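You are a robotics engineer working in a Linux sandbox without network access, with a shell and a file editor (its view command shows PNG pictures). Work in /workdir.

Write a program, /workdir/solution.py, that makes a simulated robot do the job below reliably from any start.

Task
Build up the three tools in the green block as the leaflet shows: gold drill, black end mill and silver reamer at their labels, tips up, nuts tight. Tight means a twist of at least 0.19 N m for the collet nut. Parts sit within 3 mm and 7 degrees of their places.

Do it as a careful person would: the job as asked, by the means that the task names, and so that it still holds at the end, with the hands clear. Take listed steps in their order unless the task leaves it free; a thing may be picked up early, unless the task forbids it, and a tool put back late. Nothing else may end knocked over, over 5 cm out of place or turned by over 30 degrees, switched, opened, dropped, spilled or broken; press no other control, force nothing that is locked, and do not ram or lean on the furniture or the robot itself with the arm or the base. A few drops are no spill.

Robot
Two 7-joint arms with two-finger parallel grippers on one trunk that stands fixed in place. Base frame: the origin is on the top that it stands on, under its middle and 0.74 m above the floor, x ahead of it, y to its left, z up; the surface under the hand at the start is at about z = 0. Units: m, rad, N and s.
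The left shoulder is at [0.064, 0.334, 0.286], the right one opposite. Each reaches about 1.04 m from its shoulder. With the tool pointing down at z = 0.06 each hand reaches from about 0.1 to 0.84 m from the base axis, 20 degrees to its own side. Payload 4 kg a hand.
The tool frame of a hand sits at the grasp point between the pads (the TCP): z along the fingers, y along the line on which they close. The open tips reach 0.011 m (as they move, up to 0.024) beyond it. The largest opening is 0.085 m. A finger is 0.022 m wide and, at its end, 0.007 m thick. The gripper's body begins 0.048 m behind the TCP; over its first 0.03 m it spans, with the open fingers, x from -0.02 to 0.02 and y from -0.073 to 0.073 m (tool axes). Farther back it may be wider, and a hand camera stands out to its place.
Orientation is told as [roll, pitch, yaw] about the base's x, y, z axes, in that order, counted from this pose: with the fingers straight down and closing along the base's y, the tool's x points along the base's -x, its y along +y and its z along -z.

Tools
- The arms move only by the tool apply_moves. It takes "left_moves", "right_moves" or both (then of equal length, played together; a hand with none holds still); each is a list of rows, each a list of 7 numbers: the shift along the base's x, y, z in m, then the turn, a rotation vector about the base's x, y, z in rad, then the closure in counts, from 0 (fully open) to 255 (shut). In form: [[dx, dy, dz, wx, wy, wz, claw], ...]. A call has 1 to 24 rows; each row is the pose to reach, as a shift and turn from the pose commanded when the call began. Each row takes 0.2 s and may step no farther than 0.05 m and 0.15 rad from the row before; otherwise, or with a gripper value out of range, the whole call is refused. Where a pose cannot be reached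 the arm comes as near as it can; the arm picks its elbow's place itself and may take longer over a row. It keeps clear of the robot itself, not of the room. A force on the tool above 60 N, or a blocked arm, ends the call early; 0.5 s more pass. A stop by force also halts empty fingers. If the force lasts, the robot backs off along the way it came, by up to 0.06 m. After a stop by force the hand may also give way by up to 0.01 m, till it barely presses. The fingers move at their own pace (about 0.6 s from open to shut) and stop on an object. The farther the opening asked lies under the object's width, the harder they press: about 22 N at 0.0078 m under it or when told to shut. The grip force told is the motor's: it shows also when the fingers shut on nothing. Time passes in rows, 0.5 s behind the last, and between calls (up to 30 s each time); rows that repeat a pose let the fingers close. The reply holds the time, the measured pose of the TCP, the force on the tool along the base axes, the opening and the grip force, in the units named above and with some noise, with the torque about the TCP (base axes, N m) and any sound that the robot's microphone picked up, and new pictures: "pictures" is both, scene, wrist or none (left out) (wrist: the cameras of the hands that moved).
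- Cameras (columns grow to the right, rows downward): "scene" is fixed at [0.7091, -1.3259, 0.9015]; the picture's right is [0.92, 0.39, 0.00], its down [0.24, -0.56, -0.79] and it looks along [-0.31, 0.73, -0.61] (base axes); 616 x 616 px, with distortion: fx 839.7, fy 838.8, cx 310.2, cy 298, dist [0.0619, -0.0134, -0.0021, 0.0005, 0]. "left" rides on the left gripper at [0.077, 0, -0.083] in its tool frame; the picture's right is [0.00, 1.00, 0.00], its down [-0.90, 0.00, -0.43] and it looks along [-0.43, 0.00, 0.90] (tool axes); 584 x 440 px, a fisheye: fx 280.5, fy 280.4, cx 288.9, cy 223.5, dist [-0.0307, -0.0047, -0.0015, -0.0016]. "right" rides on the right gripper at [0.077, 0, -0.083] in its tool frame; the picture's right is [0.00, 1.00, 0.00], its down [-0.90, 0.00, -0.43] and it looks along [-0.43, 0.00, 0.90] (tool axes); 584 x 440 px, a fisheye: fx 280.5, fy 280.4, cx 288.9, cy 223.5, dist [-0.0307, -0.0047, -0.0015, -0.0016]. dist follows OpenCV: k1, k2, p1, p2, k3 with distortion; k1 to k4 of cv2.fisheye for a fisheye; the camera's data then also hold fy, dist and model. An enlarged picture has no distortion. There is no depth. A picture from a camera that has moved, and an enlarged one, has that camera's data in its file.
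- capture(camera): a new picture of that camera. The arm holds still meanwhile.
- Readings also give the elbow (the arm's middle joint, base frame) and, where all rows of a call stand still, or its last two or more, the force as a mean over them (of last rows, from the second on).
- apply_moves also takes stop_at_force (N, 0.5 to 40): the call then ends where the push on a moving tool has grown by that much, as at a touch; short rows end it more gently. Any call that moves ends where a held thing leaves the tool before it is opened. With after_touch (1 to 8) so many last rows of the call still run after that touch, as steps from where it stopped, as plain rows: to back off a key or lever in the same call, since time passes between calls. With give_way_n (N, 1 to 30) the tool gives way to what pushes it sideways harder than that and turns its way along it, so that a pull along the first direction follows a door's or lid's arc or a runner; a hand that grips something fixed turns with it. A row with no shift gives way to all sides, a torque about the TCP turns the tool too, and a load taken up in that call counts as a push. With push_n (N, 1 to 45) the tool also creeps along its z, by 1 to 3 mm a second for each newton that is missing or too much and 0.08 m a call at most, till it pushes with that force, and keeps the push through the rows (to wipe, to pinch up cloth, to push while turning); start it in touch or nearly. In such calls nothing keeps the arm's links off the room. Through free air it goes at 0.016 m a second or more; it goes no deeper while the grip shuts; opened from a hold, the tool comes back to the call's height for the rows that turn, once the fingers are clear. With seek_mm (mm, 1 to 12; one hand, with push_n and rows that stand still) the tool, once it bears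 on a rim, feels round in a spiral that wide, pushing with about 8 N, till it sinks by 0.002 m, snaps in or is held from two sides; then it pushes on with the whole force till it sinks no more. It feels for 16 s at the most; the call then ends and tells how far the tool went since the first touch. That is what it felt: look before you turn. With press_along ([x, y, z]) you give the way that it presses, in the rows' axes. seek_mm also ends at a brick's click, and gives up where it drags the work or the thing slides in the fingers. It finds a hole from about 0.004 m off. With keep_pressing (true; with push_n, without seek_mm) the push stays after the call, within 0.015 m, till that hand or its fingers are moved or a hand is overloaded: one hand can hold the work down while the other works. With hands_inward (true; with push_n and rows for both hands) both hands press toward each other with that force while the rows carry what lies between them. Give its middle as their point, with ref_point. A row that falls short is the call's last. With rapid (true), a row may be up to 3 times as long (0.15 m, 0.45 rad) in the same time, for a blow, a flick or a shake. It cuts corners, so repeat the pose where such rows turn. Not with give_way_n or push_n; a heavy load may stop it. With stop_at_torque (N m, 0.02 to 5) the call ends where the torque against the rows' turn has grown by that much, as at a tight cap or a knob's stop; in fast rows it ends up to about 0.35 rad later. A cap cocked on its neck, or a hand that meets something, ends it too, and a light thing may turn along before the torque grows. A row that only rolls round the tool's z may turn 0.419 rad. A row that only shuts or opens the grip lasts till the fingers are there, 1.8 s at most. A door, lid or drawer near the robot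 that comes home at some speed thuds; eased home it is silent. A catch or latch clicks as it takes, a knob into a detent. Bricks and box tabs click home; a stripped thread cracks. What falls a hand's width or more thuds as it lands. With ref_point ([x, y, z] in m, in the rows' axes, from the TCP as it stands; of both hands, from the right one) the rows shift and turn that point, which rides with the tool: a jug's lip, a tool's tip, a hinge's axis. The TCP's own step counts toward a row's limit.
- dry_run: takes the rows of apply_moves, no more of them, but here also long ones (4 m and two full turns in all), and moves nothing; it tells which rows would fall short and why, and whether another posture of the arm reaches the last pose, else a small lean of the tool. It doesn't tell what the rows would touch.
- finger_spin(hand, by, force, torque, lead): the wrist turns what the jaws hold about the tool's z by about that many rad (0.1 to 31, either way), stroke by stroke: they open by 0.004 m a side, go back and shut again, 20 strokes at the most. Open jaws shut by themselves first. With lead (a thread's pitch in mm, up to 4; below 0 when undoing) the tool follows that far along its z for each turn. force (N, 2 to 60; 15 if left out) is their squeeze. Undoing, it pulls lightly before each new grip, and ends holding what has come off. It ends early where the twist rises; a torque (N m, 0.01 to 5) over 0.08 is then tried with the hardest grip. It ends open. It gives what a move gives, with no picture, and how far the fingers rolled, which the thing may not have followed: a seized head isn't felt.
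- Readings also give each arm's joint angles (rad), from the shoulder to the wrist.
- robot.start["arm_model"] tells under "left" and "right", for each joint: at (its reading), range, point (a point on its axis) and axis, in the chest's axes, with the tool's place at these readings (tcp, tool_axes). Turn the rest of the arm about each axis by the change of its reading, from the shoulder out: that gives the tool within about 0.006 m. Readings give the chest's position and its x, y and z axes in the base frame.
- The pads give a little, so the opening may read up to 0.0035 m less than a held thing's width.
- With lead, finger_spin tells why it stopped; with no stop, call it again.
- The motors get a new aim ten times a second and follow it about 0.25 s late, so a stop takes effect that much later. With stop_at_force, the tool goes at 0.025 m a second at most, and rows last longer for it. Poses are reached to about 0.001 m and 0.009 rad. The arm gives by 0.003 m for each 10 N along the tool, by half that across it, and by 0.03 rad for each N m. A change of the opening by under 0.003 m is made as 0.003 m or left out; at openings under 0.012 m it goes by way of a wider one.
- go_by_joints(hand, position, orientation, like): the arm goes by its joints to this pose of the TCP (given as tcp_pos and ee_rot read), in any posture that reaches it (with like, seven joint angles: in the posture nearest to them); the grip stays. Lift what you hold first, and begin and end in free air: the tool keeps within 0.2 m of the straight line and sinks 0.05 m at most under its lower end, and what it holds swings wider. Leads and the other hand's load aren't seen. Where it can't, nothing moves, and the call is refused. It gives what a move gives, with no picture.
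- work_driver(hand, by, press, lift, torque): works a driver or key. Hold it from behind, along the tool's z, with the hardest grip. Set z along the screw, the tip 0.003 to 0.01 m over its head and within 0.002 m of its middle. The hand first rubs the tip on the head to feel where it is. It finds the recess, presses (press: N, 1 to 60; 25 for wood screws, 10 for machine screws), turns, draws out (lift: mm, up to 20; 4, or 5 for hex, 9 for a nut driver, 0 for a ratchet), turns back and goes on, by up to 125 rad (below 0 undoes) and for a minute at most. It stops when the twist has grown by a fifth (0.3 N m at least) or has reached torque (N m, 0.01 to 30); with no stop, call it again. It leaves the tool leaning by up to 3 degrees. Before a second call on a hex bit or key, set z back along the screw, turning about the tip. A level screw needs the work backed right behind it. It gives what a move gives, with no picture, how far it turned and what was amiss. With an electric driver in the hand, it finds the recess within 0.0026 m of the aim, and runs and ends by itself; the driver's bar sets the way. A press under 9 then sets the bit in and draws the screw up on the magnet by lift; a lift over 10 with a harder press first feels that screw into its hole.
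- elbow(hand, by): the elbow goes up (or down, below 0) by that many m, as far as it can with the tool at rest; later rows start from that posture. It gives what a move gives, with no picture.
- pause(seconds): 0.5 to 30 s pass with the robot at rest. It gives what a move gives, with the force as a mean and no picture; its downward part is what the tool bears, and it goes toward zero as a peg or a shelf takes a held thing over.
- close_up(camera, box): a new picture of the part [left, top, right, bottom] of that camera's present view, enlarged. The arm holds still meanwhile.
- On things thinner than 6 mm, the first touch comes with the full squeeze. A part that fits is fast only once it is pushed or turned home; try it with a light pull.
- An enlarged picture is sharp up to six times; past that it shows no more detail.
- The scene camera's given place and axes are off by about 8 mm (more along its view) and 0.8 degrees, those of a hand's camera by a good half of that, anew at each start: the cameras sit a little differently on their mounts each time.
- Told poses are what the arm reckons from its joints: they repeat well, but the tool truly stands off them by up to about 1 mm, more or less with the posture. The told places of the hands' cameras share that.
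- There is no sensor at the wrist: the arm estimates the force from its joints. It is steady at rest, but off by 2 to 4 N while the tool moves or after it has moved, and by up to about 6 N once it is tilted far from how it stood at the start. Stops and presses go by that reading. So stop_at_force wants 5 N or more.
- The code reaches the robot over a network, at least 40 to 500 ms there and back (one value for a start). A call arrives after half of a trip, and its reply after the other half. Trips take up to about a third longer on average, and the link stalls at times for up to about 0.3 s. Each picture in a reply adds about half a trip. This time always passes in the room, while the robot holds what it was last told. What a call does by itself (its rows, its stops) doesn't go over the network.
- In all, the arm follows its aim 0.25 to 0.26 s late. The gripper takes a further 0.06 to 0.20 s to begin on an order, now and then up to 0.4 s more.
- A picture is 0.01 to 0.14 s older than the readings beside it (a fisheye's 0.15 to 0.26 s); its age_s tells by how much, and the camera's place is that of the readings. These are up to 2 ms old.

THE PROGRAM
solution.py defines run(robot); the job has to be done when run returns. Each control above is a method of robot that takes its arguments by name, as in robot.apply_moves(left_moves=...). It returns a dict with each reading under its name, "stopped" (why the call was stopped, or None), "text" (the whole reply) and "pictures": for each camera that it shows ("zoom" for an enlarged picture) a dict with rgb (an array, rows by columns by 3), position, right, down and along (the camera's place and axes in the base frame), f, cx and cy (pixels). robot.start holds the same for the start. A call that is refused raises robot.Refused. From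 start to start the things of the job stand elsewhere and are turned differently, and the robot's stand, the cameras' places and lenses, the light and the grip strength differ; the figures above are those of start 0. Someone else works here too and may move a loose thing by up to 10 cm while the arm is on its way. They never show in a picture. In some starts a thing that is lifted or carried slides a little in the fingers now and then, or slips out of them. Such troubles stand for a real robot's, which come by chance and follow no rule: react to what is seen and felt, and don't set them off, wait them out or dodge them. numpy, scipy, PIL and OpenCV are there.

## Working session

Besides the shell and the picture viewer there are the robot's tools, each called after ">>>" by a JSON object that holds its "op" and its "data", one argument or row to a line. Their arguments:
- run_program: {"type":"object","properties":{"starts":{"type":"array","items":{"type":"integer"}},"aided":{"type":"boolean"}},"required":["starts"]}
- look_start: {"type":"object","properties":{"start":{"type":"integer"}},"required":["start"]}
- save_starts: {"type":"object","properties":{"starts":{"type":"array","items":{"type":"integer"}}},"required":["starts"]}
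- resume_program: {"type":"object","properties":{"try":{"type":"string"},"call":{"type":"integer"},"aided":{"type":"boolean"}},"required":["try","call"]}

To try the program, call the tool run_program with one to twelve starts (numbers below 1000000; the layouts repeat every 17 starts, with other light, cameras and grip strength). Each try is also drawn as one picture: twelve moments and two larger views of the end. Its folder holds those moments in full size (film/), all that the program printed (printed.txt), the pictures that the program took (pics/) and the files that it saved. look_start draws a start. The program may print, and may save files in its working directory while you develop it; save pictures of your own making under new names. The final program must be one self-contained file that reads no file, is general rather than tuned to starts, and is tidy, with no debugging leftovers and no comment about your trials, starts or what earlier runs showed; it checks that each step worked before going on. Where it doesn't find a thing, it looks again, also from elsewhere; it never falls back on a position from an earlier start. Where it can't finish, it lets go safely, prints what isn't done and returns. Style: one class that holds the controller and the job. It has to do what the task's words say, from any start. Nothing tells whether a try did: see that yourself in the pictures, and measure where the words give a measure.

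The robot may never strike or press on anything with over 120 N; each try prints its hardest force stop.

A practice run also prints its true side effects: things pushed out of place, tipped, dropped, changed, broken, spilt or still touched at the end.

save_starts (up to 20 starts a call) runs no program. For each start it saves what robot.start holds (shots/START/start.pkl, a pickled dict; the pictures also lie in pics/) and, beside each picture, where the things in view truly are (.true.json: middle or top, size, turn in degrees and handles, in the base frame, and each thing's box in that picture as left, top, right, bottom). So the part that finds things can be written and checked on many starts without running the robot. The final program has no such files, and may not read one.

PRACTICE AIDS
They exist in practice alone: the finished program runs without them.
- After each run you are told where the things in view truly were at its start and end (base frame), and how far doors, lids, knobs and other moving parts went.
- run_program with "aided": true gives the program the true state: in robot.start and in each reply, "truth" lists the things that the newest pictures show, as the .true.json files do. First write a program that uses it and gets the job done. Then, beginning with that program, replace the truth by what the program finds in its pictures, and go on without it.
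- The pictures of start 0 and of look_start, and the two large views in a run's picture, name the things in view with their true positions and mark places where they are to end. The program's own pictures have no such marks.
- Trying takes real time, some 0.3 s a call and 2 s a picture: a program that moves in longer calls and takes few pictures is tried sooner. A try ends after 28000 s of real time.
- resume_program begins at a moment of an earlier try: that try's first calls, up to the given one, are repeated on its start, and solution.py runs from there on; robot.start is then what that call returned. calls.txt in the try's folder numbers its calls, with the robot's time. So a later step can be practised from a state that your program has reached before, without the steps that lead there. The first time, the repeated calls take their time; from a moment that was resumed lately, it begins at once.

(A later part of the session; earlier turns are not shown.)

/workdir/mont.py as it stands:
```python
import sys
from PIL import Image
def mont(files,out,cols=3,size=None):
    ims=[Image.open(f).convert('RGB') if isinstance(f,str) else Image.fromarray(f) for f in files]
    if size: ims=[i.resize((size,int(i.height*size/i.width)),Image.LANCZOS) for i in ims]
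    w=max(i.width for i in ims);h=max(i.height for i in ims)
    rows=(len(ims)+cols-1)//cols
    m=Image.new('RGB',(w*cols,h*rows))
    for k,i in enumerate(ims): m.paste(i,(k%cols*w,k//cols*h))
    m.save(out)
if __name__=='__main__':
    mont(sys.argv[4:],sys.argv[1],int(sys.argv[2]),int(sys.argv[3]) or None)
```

View /tmp/a.png

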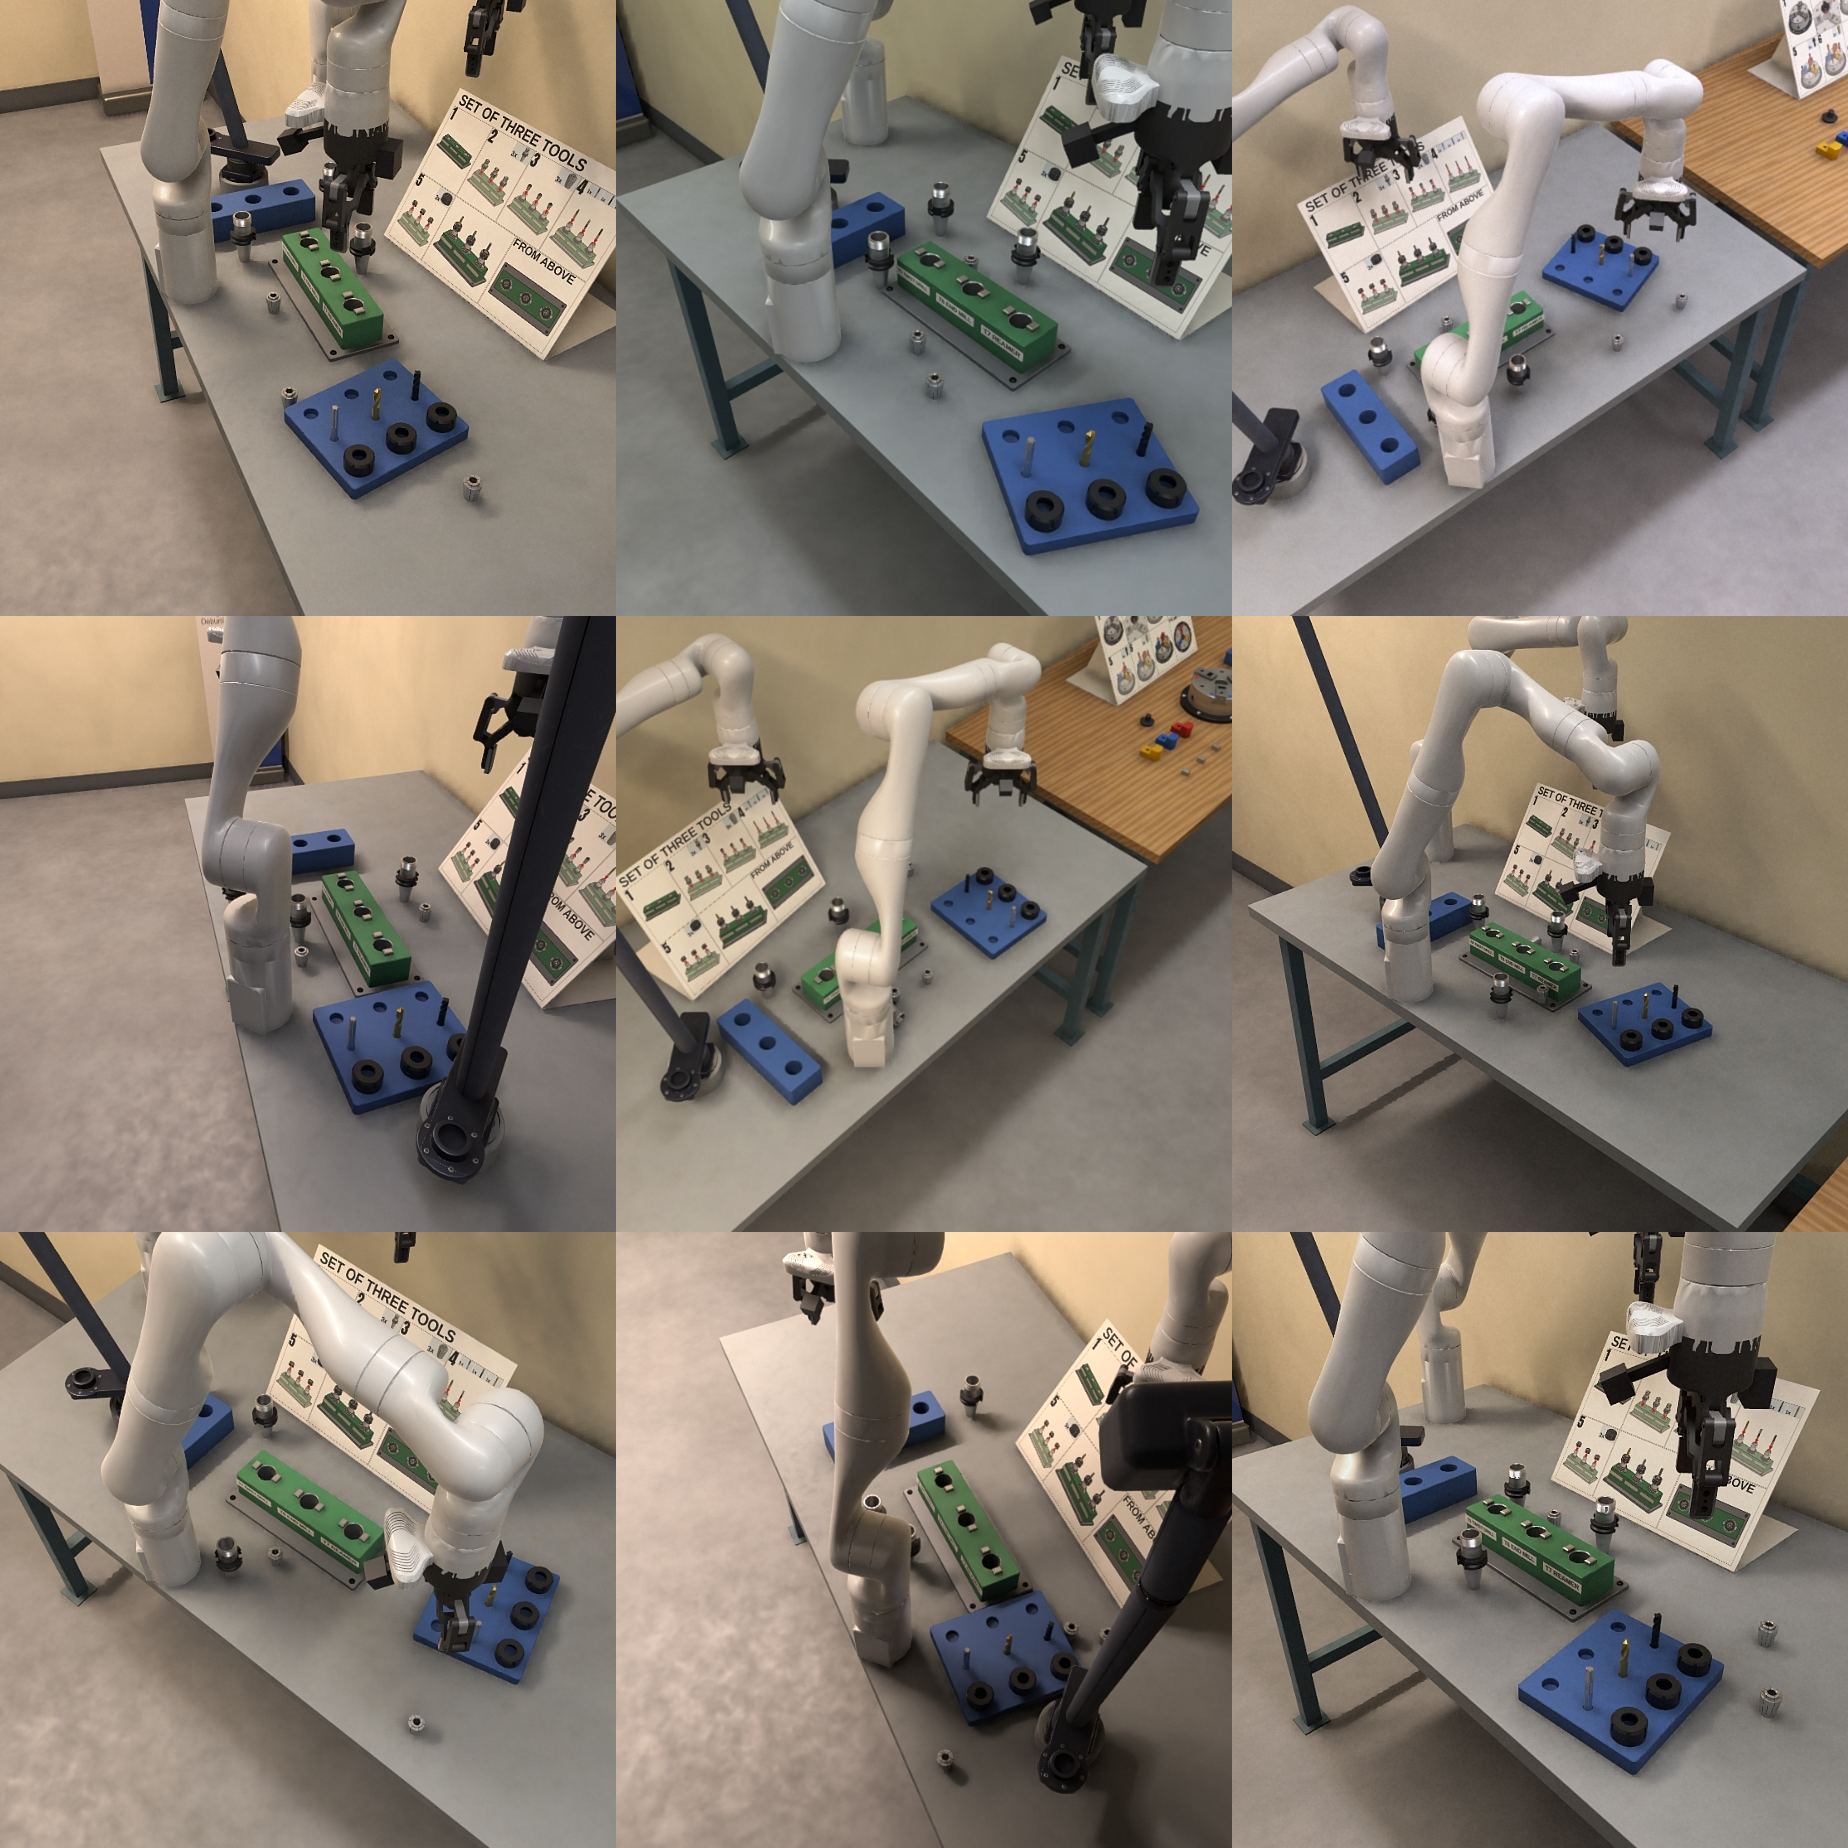

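View /tmp/b.png

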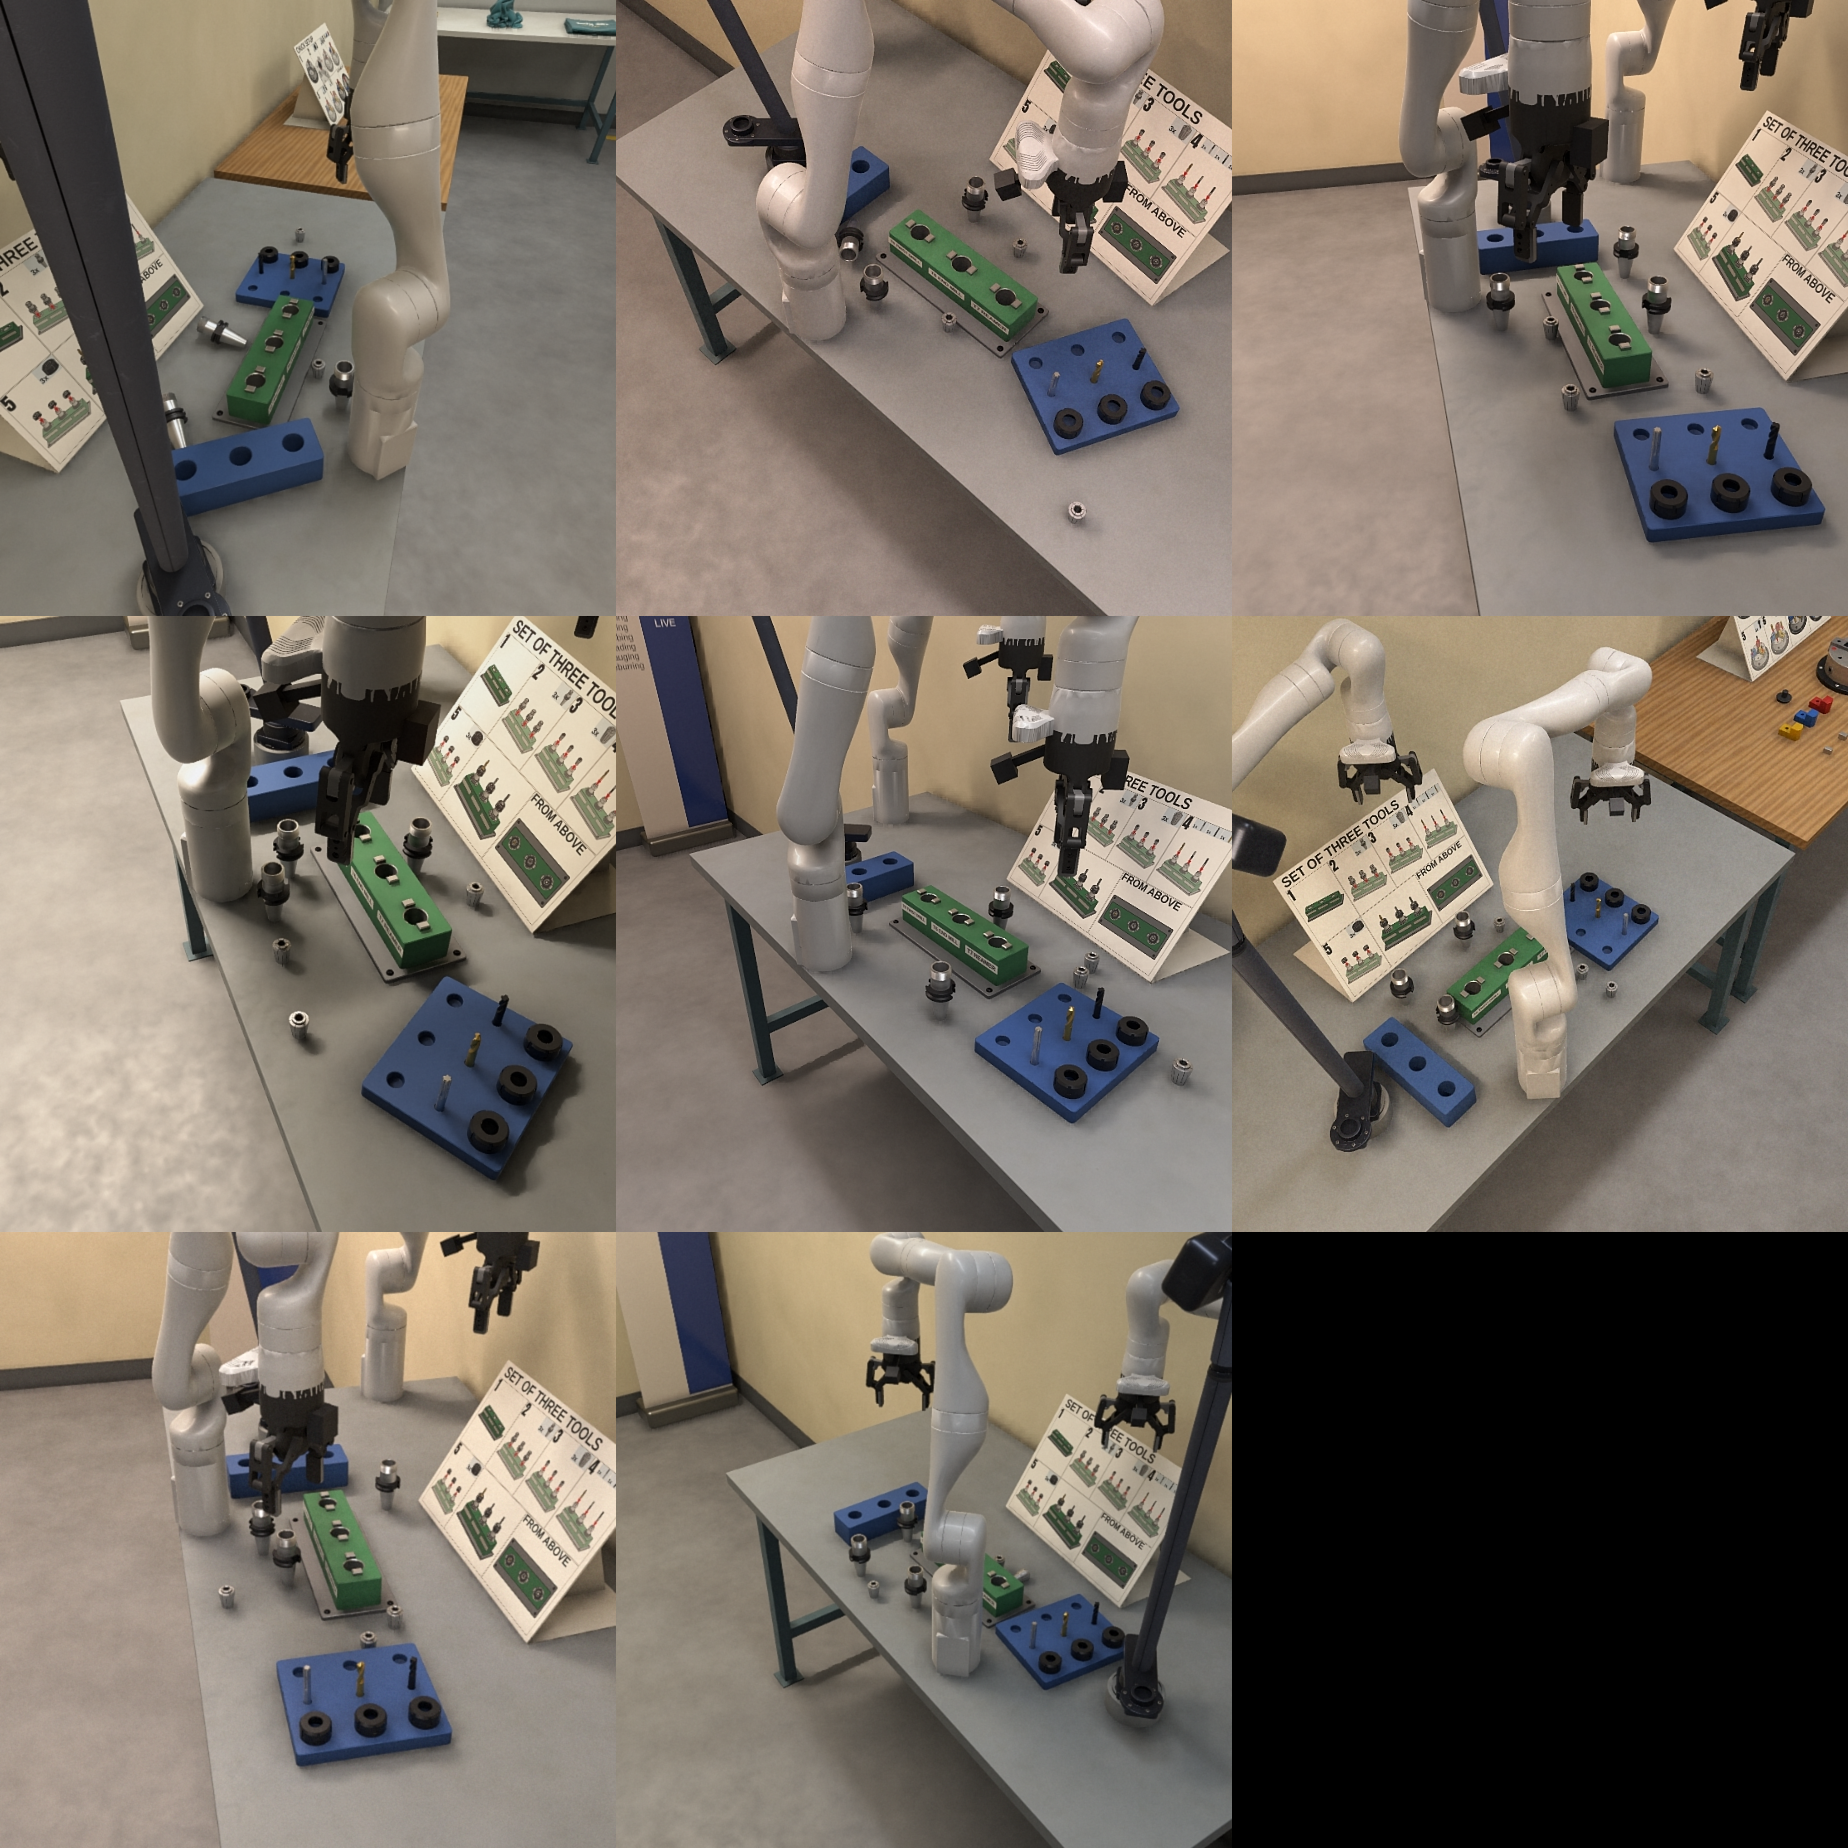

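>>> {"op": "save_starts", "data": {
  "starts": [17,18,19,20,21,22,23,24,25,26,27,28,29,30,31,32,33]
}}

```text
shots/17: start.pkl, pics/000_scene.true.json, pics/000_right.true.json, pics/000_left.true.json
shots/18: start.pkl, pics/000_scene.true.json, pics/000_right.true.json, pics/000_left.true.json
shots/19: start.pkl, pics/000_scene.true.json, pics/000_right.true.json, pics/000_left.true.json
shots/20: start.pkl, pics/000_scene.true.json, pics/000_right.true.json, pics/000_left.true.json
shots/21: start.pkl, pics/000_scene.true.json, pics/000_right.true.json, pics/000_left.true.json
shots/22: start.pkl, pics/000_scene.true.json, pics/000_right.true.json, pics/000_left.true.json
shots/23: start.pkl, pics/000_scene.true.json, pics/000_right.true.json, pics/000_left.true.json
shots/24: start.pkl, pics/000_scene.true.json, pics/000_right.true.json, pics/000_left.true.json
shots/25: start.pkl, pics/000_scene.true.json, pics/000_right.true.json, pics/000_left.true.json
shots/26: start.pkl, pics/000_scene.true.json, pics/000_right.true.json, pics/000_left.true.json
shots/27: start.pkl, pics/000_scene.true.json, pics/000_right.true.json, pics/000_left.true.json
shots/28: start.pkl, pics/000_scene.true.json, pics/000_right.true.json, pics/000_left.true.json
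shots/29: start.pkl, pics/000_scene.true.json, pics/000_right.true.json, pics/000_left.true.json
shots/30: start.pkl, pics/000_scene.true.json, pics/000_right.true.json, pics/000_left.true.json
shots/31: start.pkl, pics/000_scene.true.json, pics/000_right.true.json, pics/000_left.true.json
shots/32: start.pkl, pics/000_scene.true.json, pics/000_right.true.json, pics/000_left.true.json
shots/33: start.pkl, pics/000_scene.true.json, pics/000_right.true.json, pics/000_left.true.json
```

```bash
cd /workdir; python3 - <<'E'
import pickle,json
from mont import mont
S=[pickle.load(open(f'shots/{i}/start.pkl','rb')) for i in range(34)]
mont([s['pictures']['left' if i in(3,7,16) else 'right']['rgb'] for i,s in enumerate(S[:12])],'/tmp/a.png',3)
for i in [4,21,5,22,9,26,10,27,16,33]:
    s=S[i]
    T={}
    for c in ['scene','left','right']:
        t=json.load(open(f'shots/{i}/pics/000_{c}.true.json'))['things']
        for o in t: T[(o['name'],tuple(o['centre']))]=o
    print('---',i,'L',s['left_tcp_pos'],'R',s['right_tcp_pos'],'cam',s['pictures']['scene']['position'])
    print('; '.join(f"{k[0]} {list(k[1])} {o['yaw']:.0f}"+(f" tilt{o['tilt']} {o['size']} {o['foot_top_z']}" if o['tilt'] else '') for k,o in sorted(T.items()) if k[0] in('collet','collet chuck')))
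for i in range(0,34,2):
    s=S[i]
    print(i,[(k,p['f'],p['cx'],p['cy'],p.get('dist'),p['rgb'].shape) for k,p in s['pictures'].items() if k=='right'],s['right_joint angles'],s['left_joint angles'])
E
```

```text
--- 4 L [0.4515, -0.0875, 0.3146] R [0.4886, -0.5958, 0.2781] cam [-0.8654 -0.4189  1.4239]
collet [0.174, -0.376, 0.018] 162; collet [0.223, -0.446, 0.018] -11; collet [0.545, -0.407, 0.018] -83; collet chuck [0.146, -0.354, 0.023] -45 tilt90 [0.043, 0.046, 0.098] [-0.007, 0.053]; collet chuck [0.187, -0.111, 0.049] -152; collet chuck [0.366, -0.252, 0.049] 147
--- 21 L [0.4536, -0.076, 0.3274] R [0.423, -0.6225, 0.2879] cam [-0.8767 -0.3468  1.4138]
collet [0.174, -0.376, 0.018] 162; collet [0.223, -0.446, 0.018] -11; collet [0.545, -0.407, 0.018] -83; collet chuck [0.146, -0.354, 0.023] -45 tilt90 [0.043, 0.046, 0.098] [-0.007, 0.053]; collet chuck [0.187, -0.111, 0.049] -152; collet chuck [0.366, -0.252, 0.049] 147
--- 5 L [0.4559, -0.0582, 0.3743] R [0.4496, -0.6032, 0.2795] cam [ 0.2768 -1.7905  1.0168]
collet [0.32, -0.157, 0.011] 175 tilt82 [0.025, 0.025, 0.035] [-0.005, 0.028]; collet [0.335, -0.384, 0.026] -20; collet [0.41, -0.232, 0.018] 123; collet chuck [0.195, -0.097, 0.049] 126; collet chuck [0.252, -0.426, 0.049] -8; collet chuck [0.374, -0.178, 0.049] -47
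--- 22 L [0.4579, -0.0482, 0.3744] R [0.3996, -0.5314, 0.3449] cam [ 0.6808 -1.0941  0.5487]
collet [0.32, -0.157, 0.011] 175 tilt82 [0.025, 0.025, 0.035] [-0.005, 0.028]; collet [0.335, -0.384, 0.026] -20; collet [0.41, -0.232, 0.018] 123; collet chuck [0.195, -0.097, 0.049] 126; collet chuck [0.252, -0.426, 0.049] -8; collet chuck [0.374, -0.178, 0.049] -47
--- 9 L [0.4601, -0.0154, 0.3744] R [0.4071, -0.5113, 0.2913] cam [-0.3137  0.0151  0.6915]
collet [0.24, -0.327, 0.018] -88; collet [0.36, -0.562, 0.018] 131; collet [0.661, -0.517, 0.018] -113; collet chuck [0.159, -0.327, 0.049] -35; collet chuck [0.242, -0.063, 0.022] 85 tilt73 [0.043, 0.046, 0.098] [-0.017, 0.062]; collet chuck [0.404, -0.21, 0.022] -23 tilt73 [0.043, 0.046, 0.098] [-0.021, 0.066]
--- 26 L [0.456, -0.0591, 0.3735] R [0.3992, -0.4688, 0.2925] cam [ 0.5224 -1.7328  1.1618]
collet [0.24, -0.327, 0.018] -88; collet [0.36, -0.562, 0.018] 131; collet [0.661, -0.517, 0.018] -113; collet chuck [0.159, -0.327, 0.049] -35; collet chuck [0.242, -0.063, 0.022] 85 tilt73 [0.043, 0.046, 0.098] [-0.017, 0.062]; collet chuck [0.404, -0.21, 0.022] -23 tilt73 [0.043, 0.046, 0.098] [-0.021, 0.066]
--- 10 L [0.4598, -0.0035, 0.3744] R [0.4086, -0.4321, 0.3358] cam [ 0.219  -1.0928  1.1716]
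collet [0.274, -0.355, 0.018] -62; collet [0.402, -0.204, 0.018] -26; collet [0.442, -0.677, 0.018] 174; collet chuck [0.111, -0.181, 0.022] -5 tilt73 [0.043, 0.046, 0.098] [-0.015, 0.06]; collet chuck [0.154, -0.308, 0.049] 34; collet chuck [0.326, -0.123, 0.049] -19
--- 27 L [0.4557, -0.0616, 0.375] R [0.4337, -0.615, 0.3229] cam [-0.5058  0.206   0.9019]
collet [0.274, -0.355, 0.018] -62; collet [0.402, -0.204, 0.018] -26; collet [0.442, -0.677, 0.018] 174; collet chuck [0.111, -0.181, 0.022] -5 tilt73 [0.043, 0.046, 0.098] [-0.015, 0.06]; collet chuck [0.154, -0.308, 0.049] 34; collet chuck [0.326, -0.123, 0.049] -19
--- 16 L [0.4412, 0.5104, 0.3337] R [0.3732, 0.0468, 0.323] cam [-1.0915  0.154   1.1584]
collet [0.207, 0.528, 0.018] 164; collet [0.316, 0.232, 0.011] 91 tilt82 [0.025, 0.025, 0.035] [-0.005, 0.028]; collet [0.342, 0.283, 0.018] 113; collet chuck [0.192, 0.436, 0.049] -140; collet chuck [0.271, 0.573, 0.049] -11; collet chuck [0.411, 0.5, 0.049] 76
--- 33 L [0.3971, 0.5373, 0.3109] R [0.3766, 0.0015, 0.358] cam [-0.7759  0.2505  1.4969]
collet [0.207, 0.528, 0.018] 164; collet [0.316, 0.232, 0.011] 91 tilt82 [0.025, 0.025, 0.035] [-0.005, 0.028]; collet [0.342, 0.283, 0.018] 113; collet chuck [0.192, 0.436, 0.049] -140; collet chuck [0.271, 0.573, 0.049] -11; collet chuck [0.411, 0.5, 0.049] 76
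0 [('right', 280.5, 288.9, 223.5, array([-0.0307, -0.0047, -0.0015, -0.0016]), (440, 584, 3))] [0.269, 0.241, 0.899, 1.616, -0.192, 1.375, -2.487] [0.752, 0.597, -0.002, 0.813, 0.0, 1.731, 2.388]
2 [('right', 280.5, 288.9, 223.5, array([-0.0307, -0.0047, -0.0015, -0.0016]), (440, 584, 3))] [-0.529, 0.436, 0.23, 1.438, -0.103, 1.279, -2.374] [0.766, 0.873, 0.143, 0.607, -0.11, 1.665, 2.459]
4 [('right', 280.5, 288.9, 223.5, array([-0.0307, -0.0047, -0.0015, -0.0016]), (440, 584, 3))] [-0.246, 0.513, 0.525, 1.319, -0.251, 1.374, -2.381] [0.782, 0.663, -0.079, 0.89, 0.047, 1.59, 2.3]
6 [('right', 280.5, 288.9, 223.5, array([-0.0307, -0.0047, -0.0015, -0.0016]), (440, 584, 3))] [-0.459, 0.379, 0.346, 1.333, -0.126, 1.452, -2.346] [0.625, 0.524, -0.141, 0.946, 0.072, 1.676, 2.402]
8 [('right', 280.5, 288.9, 223.5, array([-0.0307, -0.0047, -0.0015, -0.0016]), (440, 584, 3))] [-0.175, 0.429, 0.611, 1.328, -0.244, 1.454, -2.368] [0.791, 0.63, 0.031, 0.754, -0.017, 1.759, 2.375]
10 [('right', 280.5, 288.9, 223.5, array([-0.0307, -0.0047, -0.0015, -0.0016]), (440, 584, 3))] [0.82, 0.379, 1.555, 1.656, -0.38, 1.485, -2.375] [0.696, 0.517, 0.007, 0.951, -0.003, 1.674, 2.452]
12 [('right', 280.5, 288.9, 223.5, array([-0.0307, -0.0047, -0.0015, -0.0016]), (440, 584, 3))] [-0.328, 0.063, 0.311, 1.634, -0.019, 1.449, -2.503] [0.775, 0.611, 0.024, 0.787, -0.014, 1.744, 2.384]
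14 [('right', 280.5, 288.9, 223.5, array([-0.0307, -0.0047, -0.0015, -0.0016]), (440, 584, 3))] [0.307, 0.271, 0.922, 1.588, -0.216, 1.391, -2.506] [0.761, 0.632, -0.047, 0.757, 0.028, 1.751, 2.347]
16 [('right', 280.5, 288.9, 223.5, array([-0.0307, -0.0047, -0.0015, -0.0016]), (440, 584, 3))] [0.874, 0.435, 0.0, 1.246, 0.0, 1.459, 2.269] [0.012, 0.29, 0.627, 1.475, -0.169, 1.431, -2.524]
18 [('right', 280.5, 288.9, 223.5, array([-0.0307, -0.0047, -0.0015, -0.0016]), (440, 584, 3))] [-0.428, 0.389, 0.374, 1.367, -0.14, 1.412, -2.342] [0.796, 0.641, 0.023, 0.735, -0.014, 1.766, 2.363]
20 [('right', 280.5, 288.9, 223.5, array([-0.0307, -0.0047, -0.0015, -0.0016]), (440, 584, 3))] [0.806, 0.365, 0.0, 1.41, 0.0, 1.367, 2.335] [0.459, 0.278, 1.058, 1.627, -0.246, 1.381, -2.51]
22 [('right', 280.5, 288.9, 223.5, array([-0.0307, -0.0047, -0.0015, -0.0016]), (440, 584, 3))] [-0.168, 0.204, 0.468, 1.524, -0.093, 1.435, -2.501] [0.757, 0.604, 0.0, 0.803, -0.002, 1.737, 2.382]
24 [('right', 280.5, 288.9, 223.5, array([-0.0307, -0.0047, -0.0015, -0.0016]), (440, 584, 3))] [0.911, 0.461, 0.021, 1.18, -0.009, 1.501, 2.25] [0.312, 0.187, 0.899, 1.611, -0.148, 1.414, -2.541]
26 [('right', 280.5, 288.9, 223.5, array([-0.0307, -0.0047, -0.0015, -0.0016]), (440, 584, 3))] [0.361, 0.206, 0.92, 1.751, -0.171, 1.269, -2.543] [0.808, 0.623, 0.084, 0.771, -0.051, 1.751, 2.395]
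28 [('right', 280.5, 288.9, 223.5, array([-0.0307, -0.0047, -0.0015, -0.0016]), (440, 584, 3))] [-0.433, 0.384, 0.316, 1.436, -0.12, 1.339, -2.388] [0.639, 0.686, -0.398, 0.922, 0.248, 1.576, 2.189]
30 [('right', 280.5, 288.9, 223.5, array([-0.0307, -0.0047, -0.0015, -0.0016]), (440, 584, 3))] [0.244, 0.211, 0.874, 1.52, -0.162, 1.485, -2.51] [0.709, 0.545, -0.012, 0.913, 0.005, 1.684, 2.423]
32 [('right', 280.5, 288.9, 223.5, array([-0.0307, -0.0047, -0.0015, -0.0016]), (440, 584, 3))] [-0.389, 0.157, 0.321, 1.585, -0.051, 1.41, -2.428] [0.757, 0.593, 0.017, 0.82, -0.01, 1.728, 2.395]
```

View /tmp/a.png

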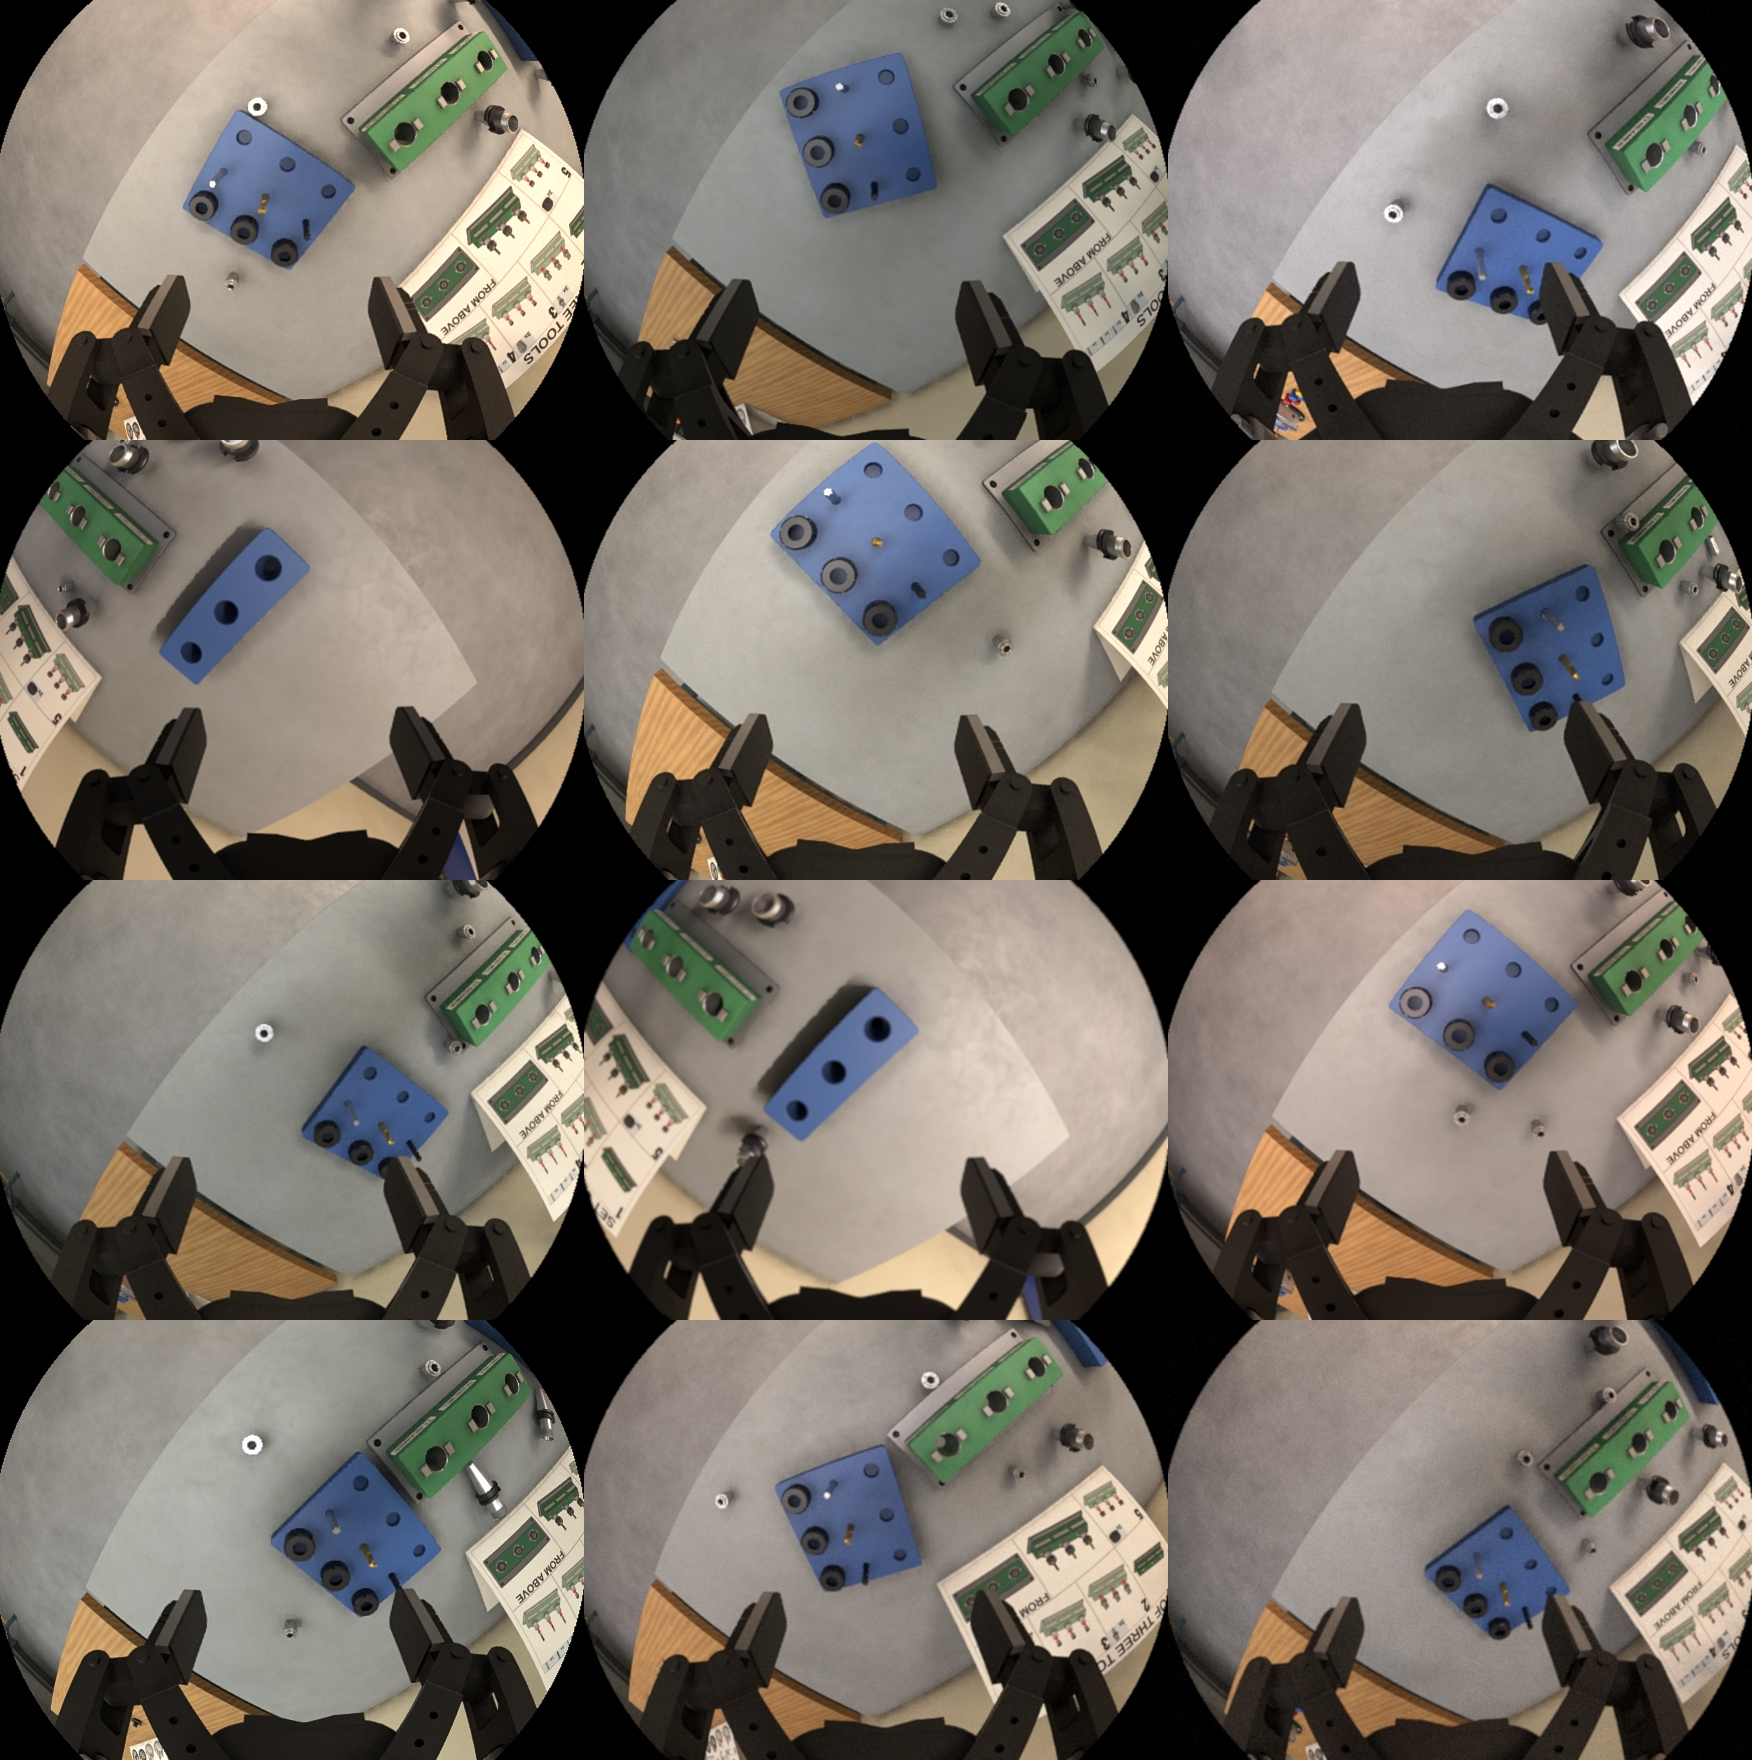

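```bash
cd /workdir; cat > solution.py <<'E'
import numpy as np, time, os, pickle
from PIL import Image
from scipy.spatial.transform import Rotation as Ro
R0=np.diag([-1.,1,-1])
def run(robot):
    s=robot.start
    print(os.getcwd(), [m for m in dir(robot) if not m.startswith('_')])
    st=dict(s)
    def show(r):
        print({k:v for k,v in r.items() if k not in('pictures','truth','text')}); print('TEXT',r['text'])
    def dry(h,p,rv=(0,0,0)):
        t=time.time()
        d=np.array(p)-st[h+'_tcp_pos']
        r=robot.dry_run(**{h+'_moves':[[*map(float,d),*rv,0]]})
        print('DRY',h,p,rv,round(time.time()-t,2)); show(r)
    dry('right',[0.108,-0.218,0.085])
    dry('right',[0.22,-0.332,0.03])
    dry('right',[0.2,-0.18,0.15])
    dry('right',[0.2,-0.18,0.15],(0,0,1.5))
    dry('right',[0.2,-0.18,0.15],(0,0,-1.5))
    dry('right',[0.2,-0.18,0.15],(0,0,3))
    dry('left',[0.108,-0.218,0.085])
    dry('left',[0.34,-0.31,0.15])
    dry('left',[0.,0.,0.1])
    rows=[[-0.1*k/8,0.2*k/8,-0.03*k/8,0,0,0,0] for k in range(1,9)]
    r=robot.apply_moves(right_moves=rows,pictures='both'); show(r)
    r=robot.capture(camera='right'); show(r)
    r=robot.close_up(camera='right',box=[200,100,400,300]); show(r)
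    print({k:(v if k!='rgb' else v.shape) for k,v in r['pictures']['zoom'].items()})
    r=robot.close_up(camera='right',box=[400,20,480,120]); show(r)
    print({k:(v if k!='rgb' else v.shape) for k,v in r['pictures']['zoom'].items()})
    r=robot.pause(seconds=0.5); show(r)
    r=robot.elbow(hand='right',by=-0.05); show(r)
E
```

```text
(no output)
```

>>> {"op": "run_program", "data": {
  "starts": [0]
}}

```text
start 0: the program ran to its end; ended at 10 s after 15 calls; force stops 0; side effects: none; picture: runs/004_start0/film.png
truly, at the start (base frame, m): collet chuck middle [0.187, 0.009, 0.049], turned -23.0 degrees; collet middle [0.22, -0.332, 0.018], turned 100.0 degrees; twist drill middle [0.469, -0.522, 0.044], turned -34.0 degrees; collet chuck middle [0.318, -0.168, 0.049], turned -52.0 degrees; collet middle [0.626, -0.586, 0.018], turned 29.0 degrees; end mill middle [0.508, -0.462, 0.041], turned -34.0 degrees; collet chuck middle [0.108, -0.218, 0.049], turned -8.0 degrees; collet middle [0.337, -0.529, 0.018], turned -154.0 degrees; reamer middle [0.429, -0.582, 0.046], turned -34.0 degrees; collet nut middle [0.477, -0.614, 0.035], turned -34.0 degrees; collet nut middle [0.517, -0.554, 0.035], turned -34.0 degrees; collet nut middle [0.557, -0.494, 0.035], turned -34.0 degrees; leaflet middle [0.547, -0.086, 0.133], turned -35.0 degrees; collet stand middle [0.469, -0.522, 0.012], turned -34.0 degrees
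truly, at the end (base frame, m): collet chuck middle [0.187, 0.009, 0.049], turned -23.0 degrees; collet middle [0.22, -0.332, 0.018], turned 100.0 degrees; twist drill middle [0.469, -0.522, 0.044], turned -34.0 degrees; collet chuck middle [0.318, -0.168, 0.049], turned -52.0 degrees; collet middle [0.626, -0.586, 0.018], turned 29.0 degrees; end mill middle [0.508, -0.462, 0.041], turned -34.0 degrees; collet chuck middle [0.108, -0.218, 0.049], turned -8.0 degrees; collet middle [0.337, -0.529, 0.018], turned -154.0 degrees; reamer middle [0.429, -0.582, 0.046], turned -34.0 degrees; collet nut middle [0.477, -0.614, 0.035], turned -34.0 degrees; collet nut middle [0.517, -0.554, 0.035], turned -34.0 degrees; collet nut middle [0.557, -0.494, 0.035], turned -34.0 degrees; leaflet middle [0.547, -0.086, 0.133], turned -35.0 degrees; collet stand middle [0.469, -0.522, 0.012], turned -34.0 degrees; blue holder stand middle [0.071, -0.099, 0.028], turned -45.0 degrees
157, -0.965, 1.983, -0.136, 1.251, -3.061], 'right_elbow': [0.015, -0.2749, 0.701], 'chest position': [-0.0, -0.0001, 0.2858], 'chest axes': [[1.0, 0.0, 0.0], [0.0, 1.0, 0.0], [0.0, 0.0, 1.0]]}
TEXT time: 7.9
left_tcp_pos: [0.4577, -0.0449, 0.3747]
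left_ee_rot: [-0.002, 0.002, 0.0]
left_ft_force: [-0.1, 0.0, 0.0]
left_mean force: [-0.06, 0.01, -0.04]
left_torque: [-0.01, -0.01, -0.02]
left_gripper_width: 0.0853
left_gripper_force: 0.1
left_joint angles: [0.75, 0.597, -0.002, 0.813, 0.0, 1.731, 2.388]
left_elbow: [0.2361, 0.173, 0.6339]
right_tcp_pos: [0.3126, -0.2918, 0.2919]
right_ee_rot: [0.0, -0.002, 0.0]
right_ft_force: [0.2, -3.5, 0.4]
right_mean force: [0.26, -3.54, 0.45]
right_torque: [0.56, -0.09, 0.23]
right_gripper_width: 0.0853
right_gripper_force: 0.2
right_joint angles: [-0.997, -0.157, -0.965, 1.983, -0.136, 1.251, -3.061]
right_elbow: [0.015, -0.2749, 0.701]
chest position: [-0.0, -0.0001, 0.2858]
chest axes: [[1.0, 0.0, 0.0], [0.0, 1.0, 0.0], [0.0, 0.0, 1.0]]
{'stopped': None, 'time': 10.2, 'left_tcp_pos': [0.4578, -0.0449, 0.3747], 'left_ee_rot': [-0.002, 0.002, 0.0], 'left_ft_force': [0.0, 0.0, 0.0], 'left_torque': [-0.01, -0.01, 0.01], 'left_gripper_width': 0.0853, 'left_gripper_force': 0.1, 'left_joint angles': [0.752, 0.597, -0.002, 0.813, 0.0, 1.731, 2.388], 'left_elbow': [0.2372, 0.172, 0.6341], 'right_tcp_pos': [0.3125, -0.292, 0.2919], 'right_ee_rot': [-0.002, -0.002, 0.0], 'right_ft_force': [0.3, -2.1, 0.0], 'right_torque': [0.35, 0.02, 0.13], 'right_gripper_width': 0.0853, 'right_gripper_force': 0.0, 'right_joint angles': [-1.583, -0.508, -1.105, 1.981, -0.456, 1.421, -2.536], 'right_elbow': [0.054, -0.12, 0.6509], 'chest position': [-0.0, -0.0001, 0.2858], 'chest axes': [[1.0, 0.0, 0.0], [0.0, 1.0, 0.0], [0.0, 0.0, 1.0]]}
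TEXT time: 10.2
left_tcp_pos: [0.4578, -0.0449, 0.3747]
left_ee_rot: [-0.002, 0.002, 0.0]
left_ft_force: [0.0, 0.0, 0.0]
left_torque: [-0.01, -0.01, 0.01]
left_gripper_width: 0.0853
left_gripper_force: 0.1
left_joint angles: [0.752, 0.597, -0.002, 0.813, 0.0, 1.731, 2.388]
left_elbow: [0.2372, 0.172, 0.6341]
right_tcp_pos: [0.3125, -0.292, 0.2919]
right_ee_rot: [-0.002, -0.002, 0.0]
right_ft_force: [0.3, -2.1, 0.0]
right_torque: [0.35, 0.02, 0.13]
right_gripper_width: 0.0853
right_gripper_force: 0.0
right_joint angles: [-1.583, -0.508, -1.105, 1.981, -0.456, 1.421, -2.536]
right_elbow: [0.054, -0.12, 0.6509]
chest position: [-0.0, -0.0001, 0.2858]
chest axes: [[1.0, 0.0, 0.0], [0.0, 1.0, 0.0], [0.0, 0.0, 1.0]]
```

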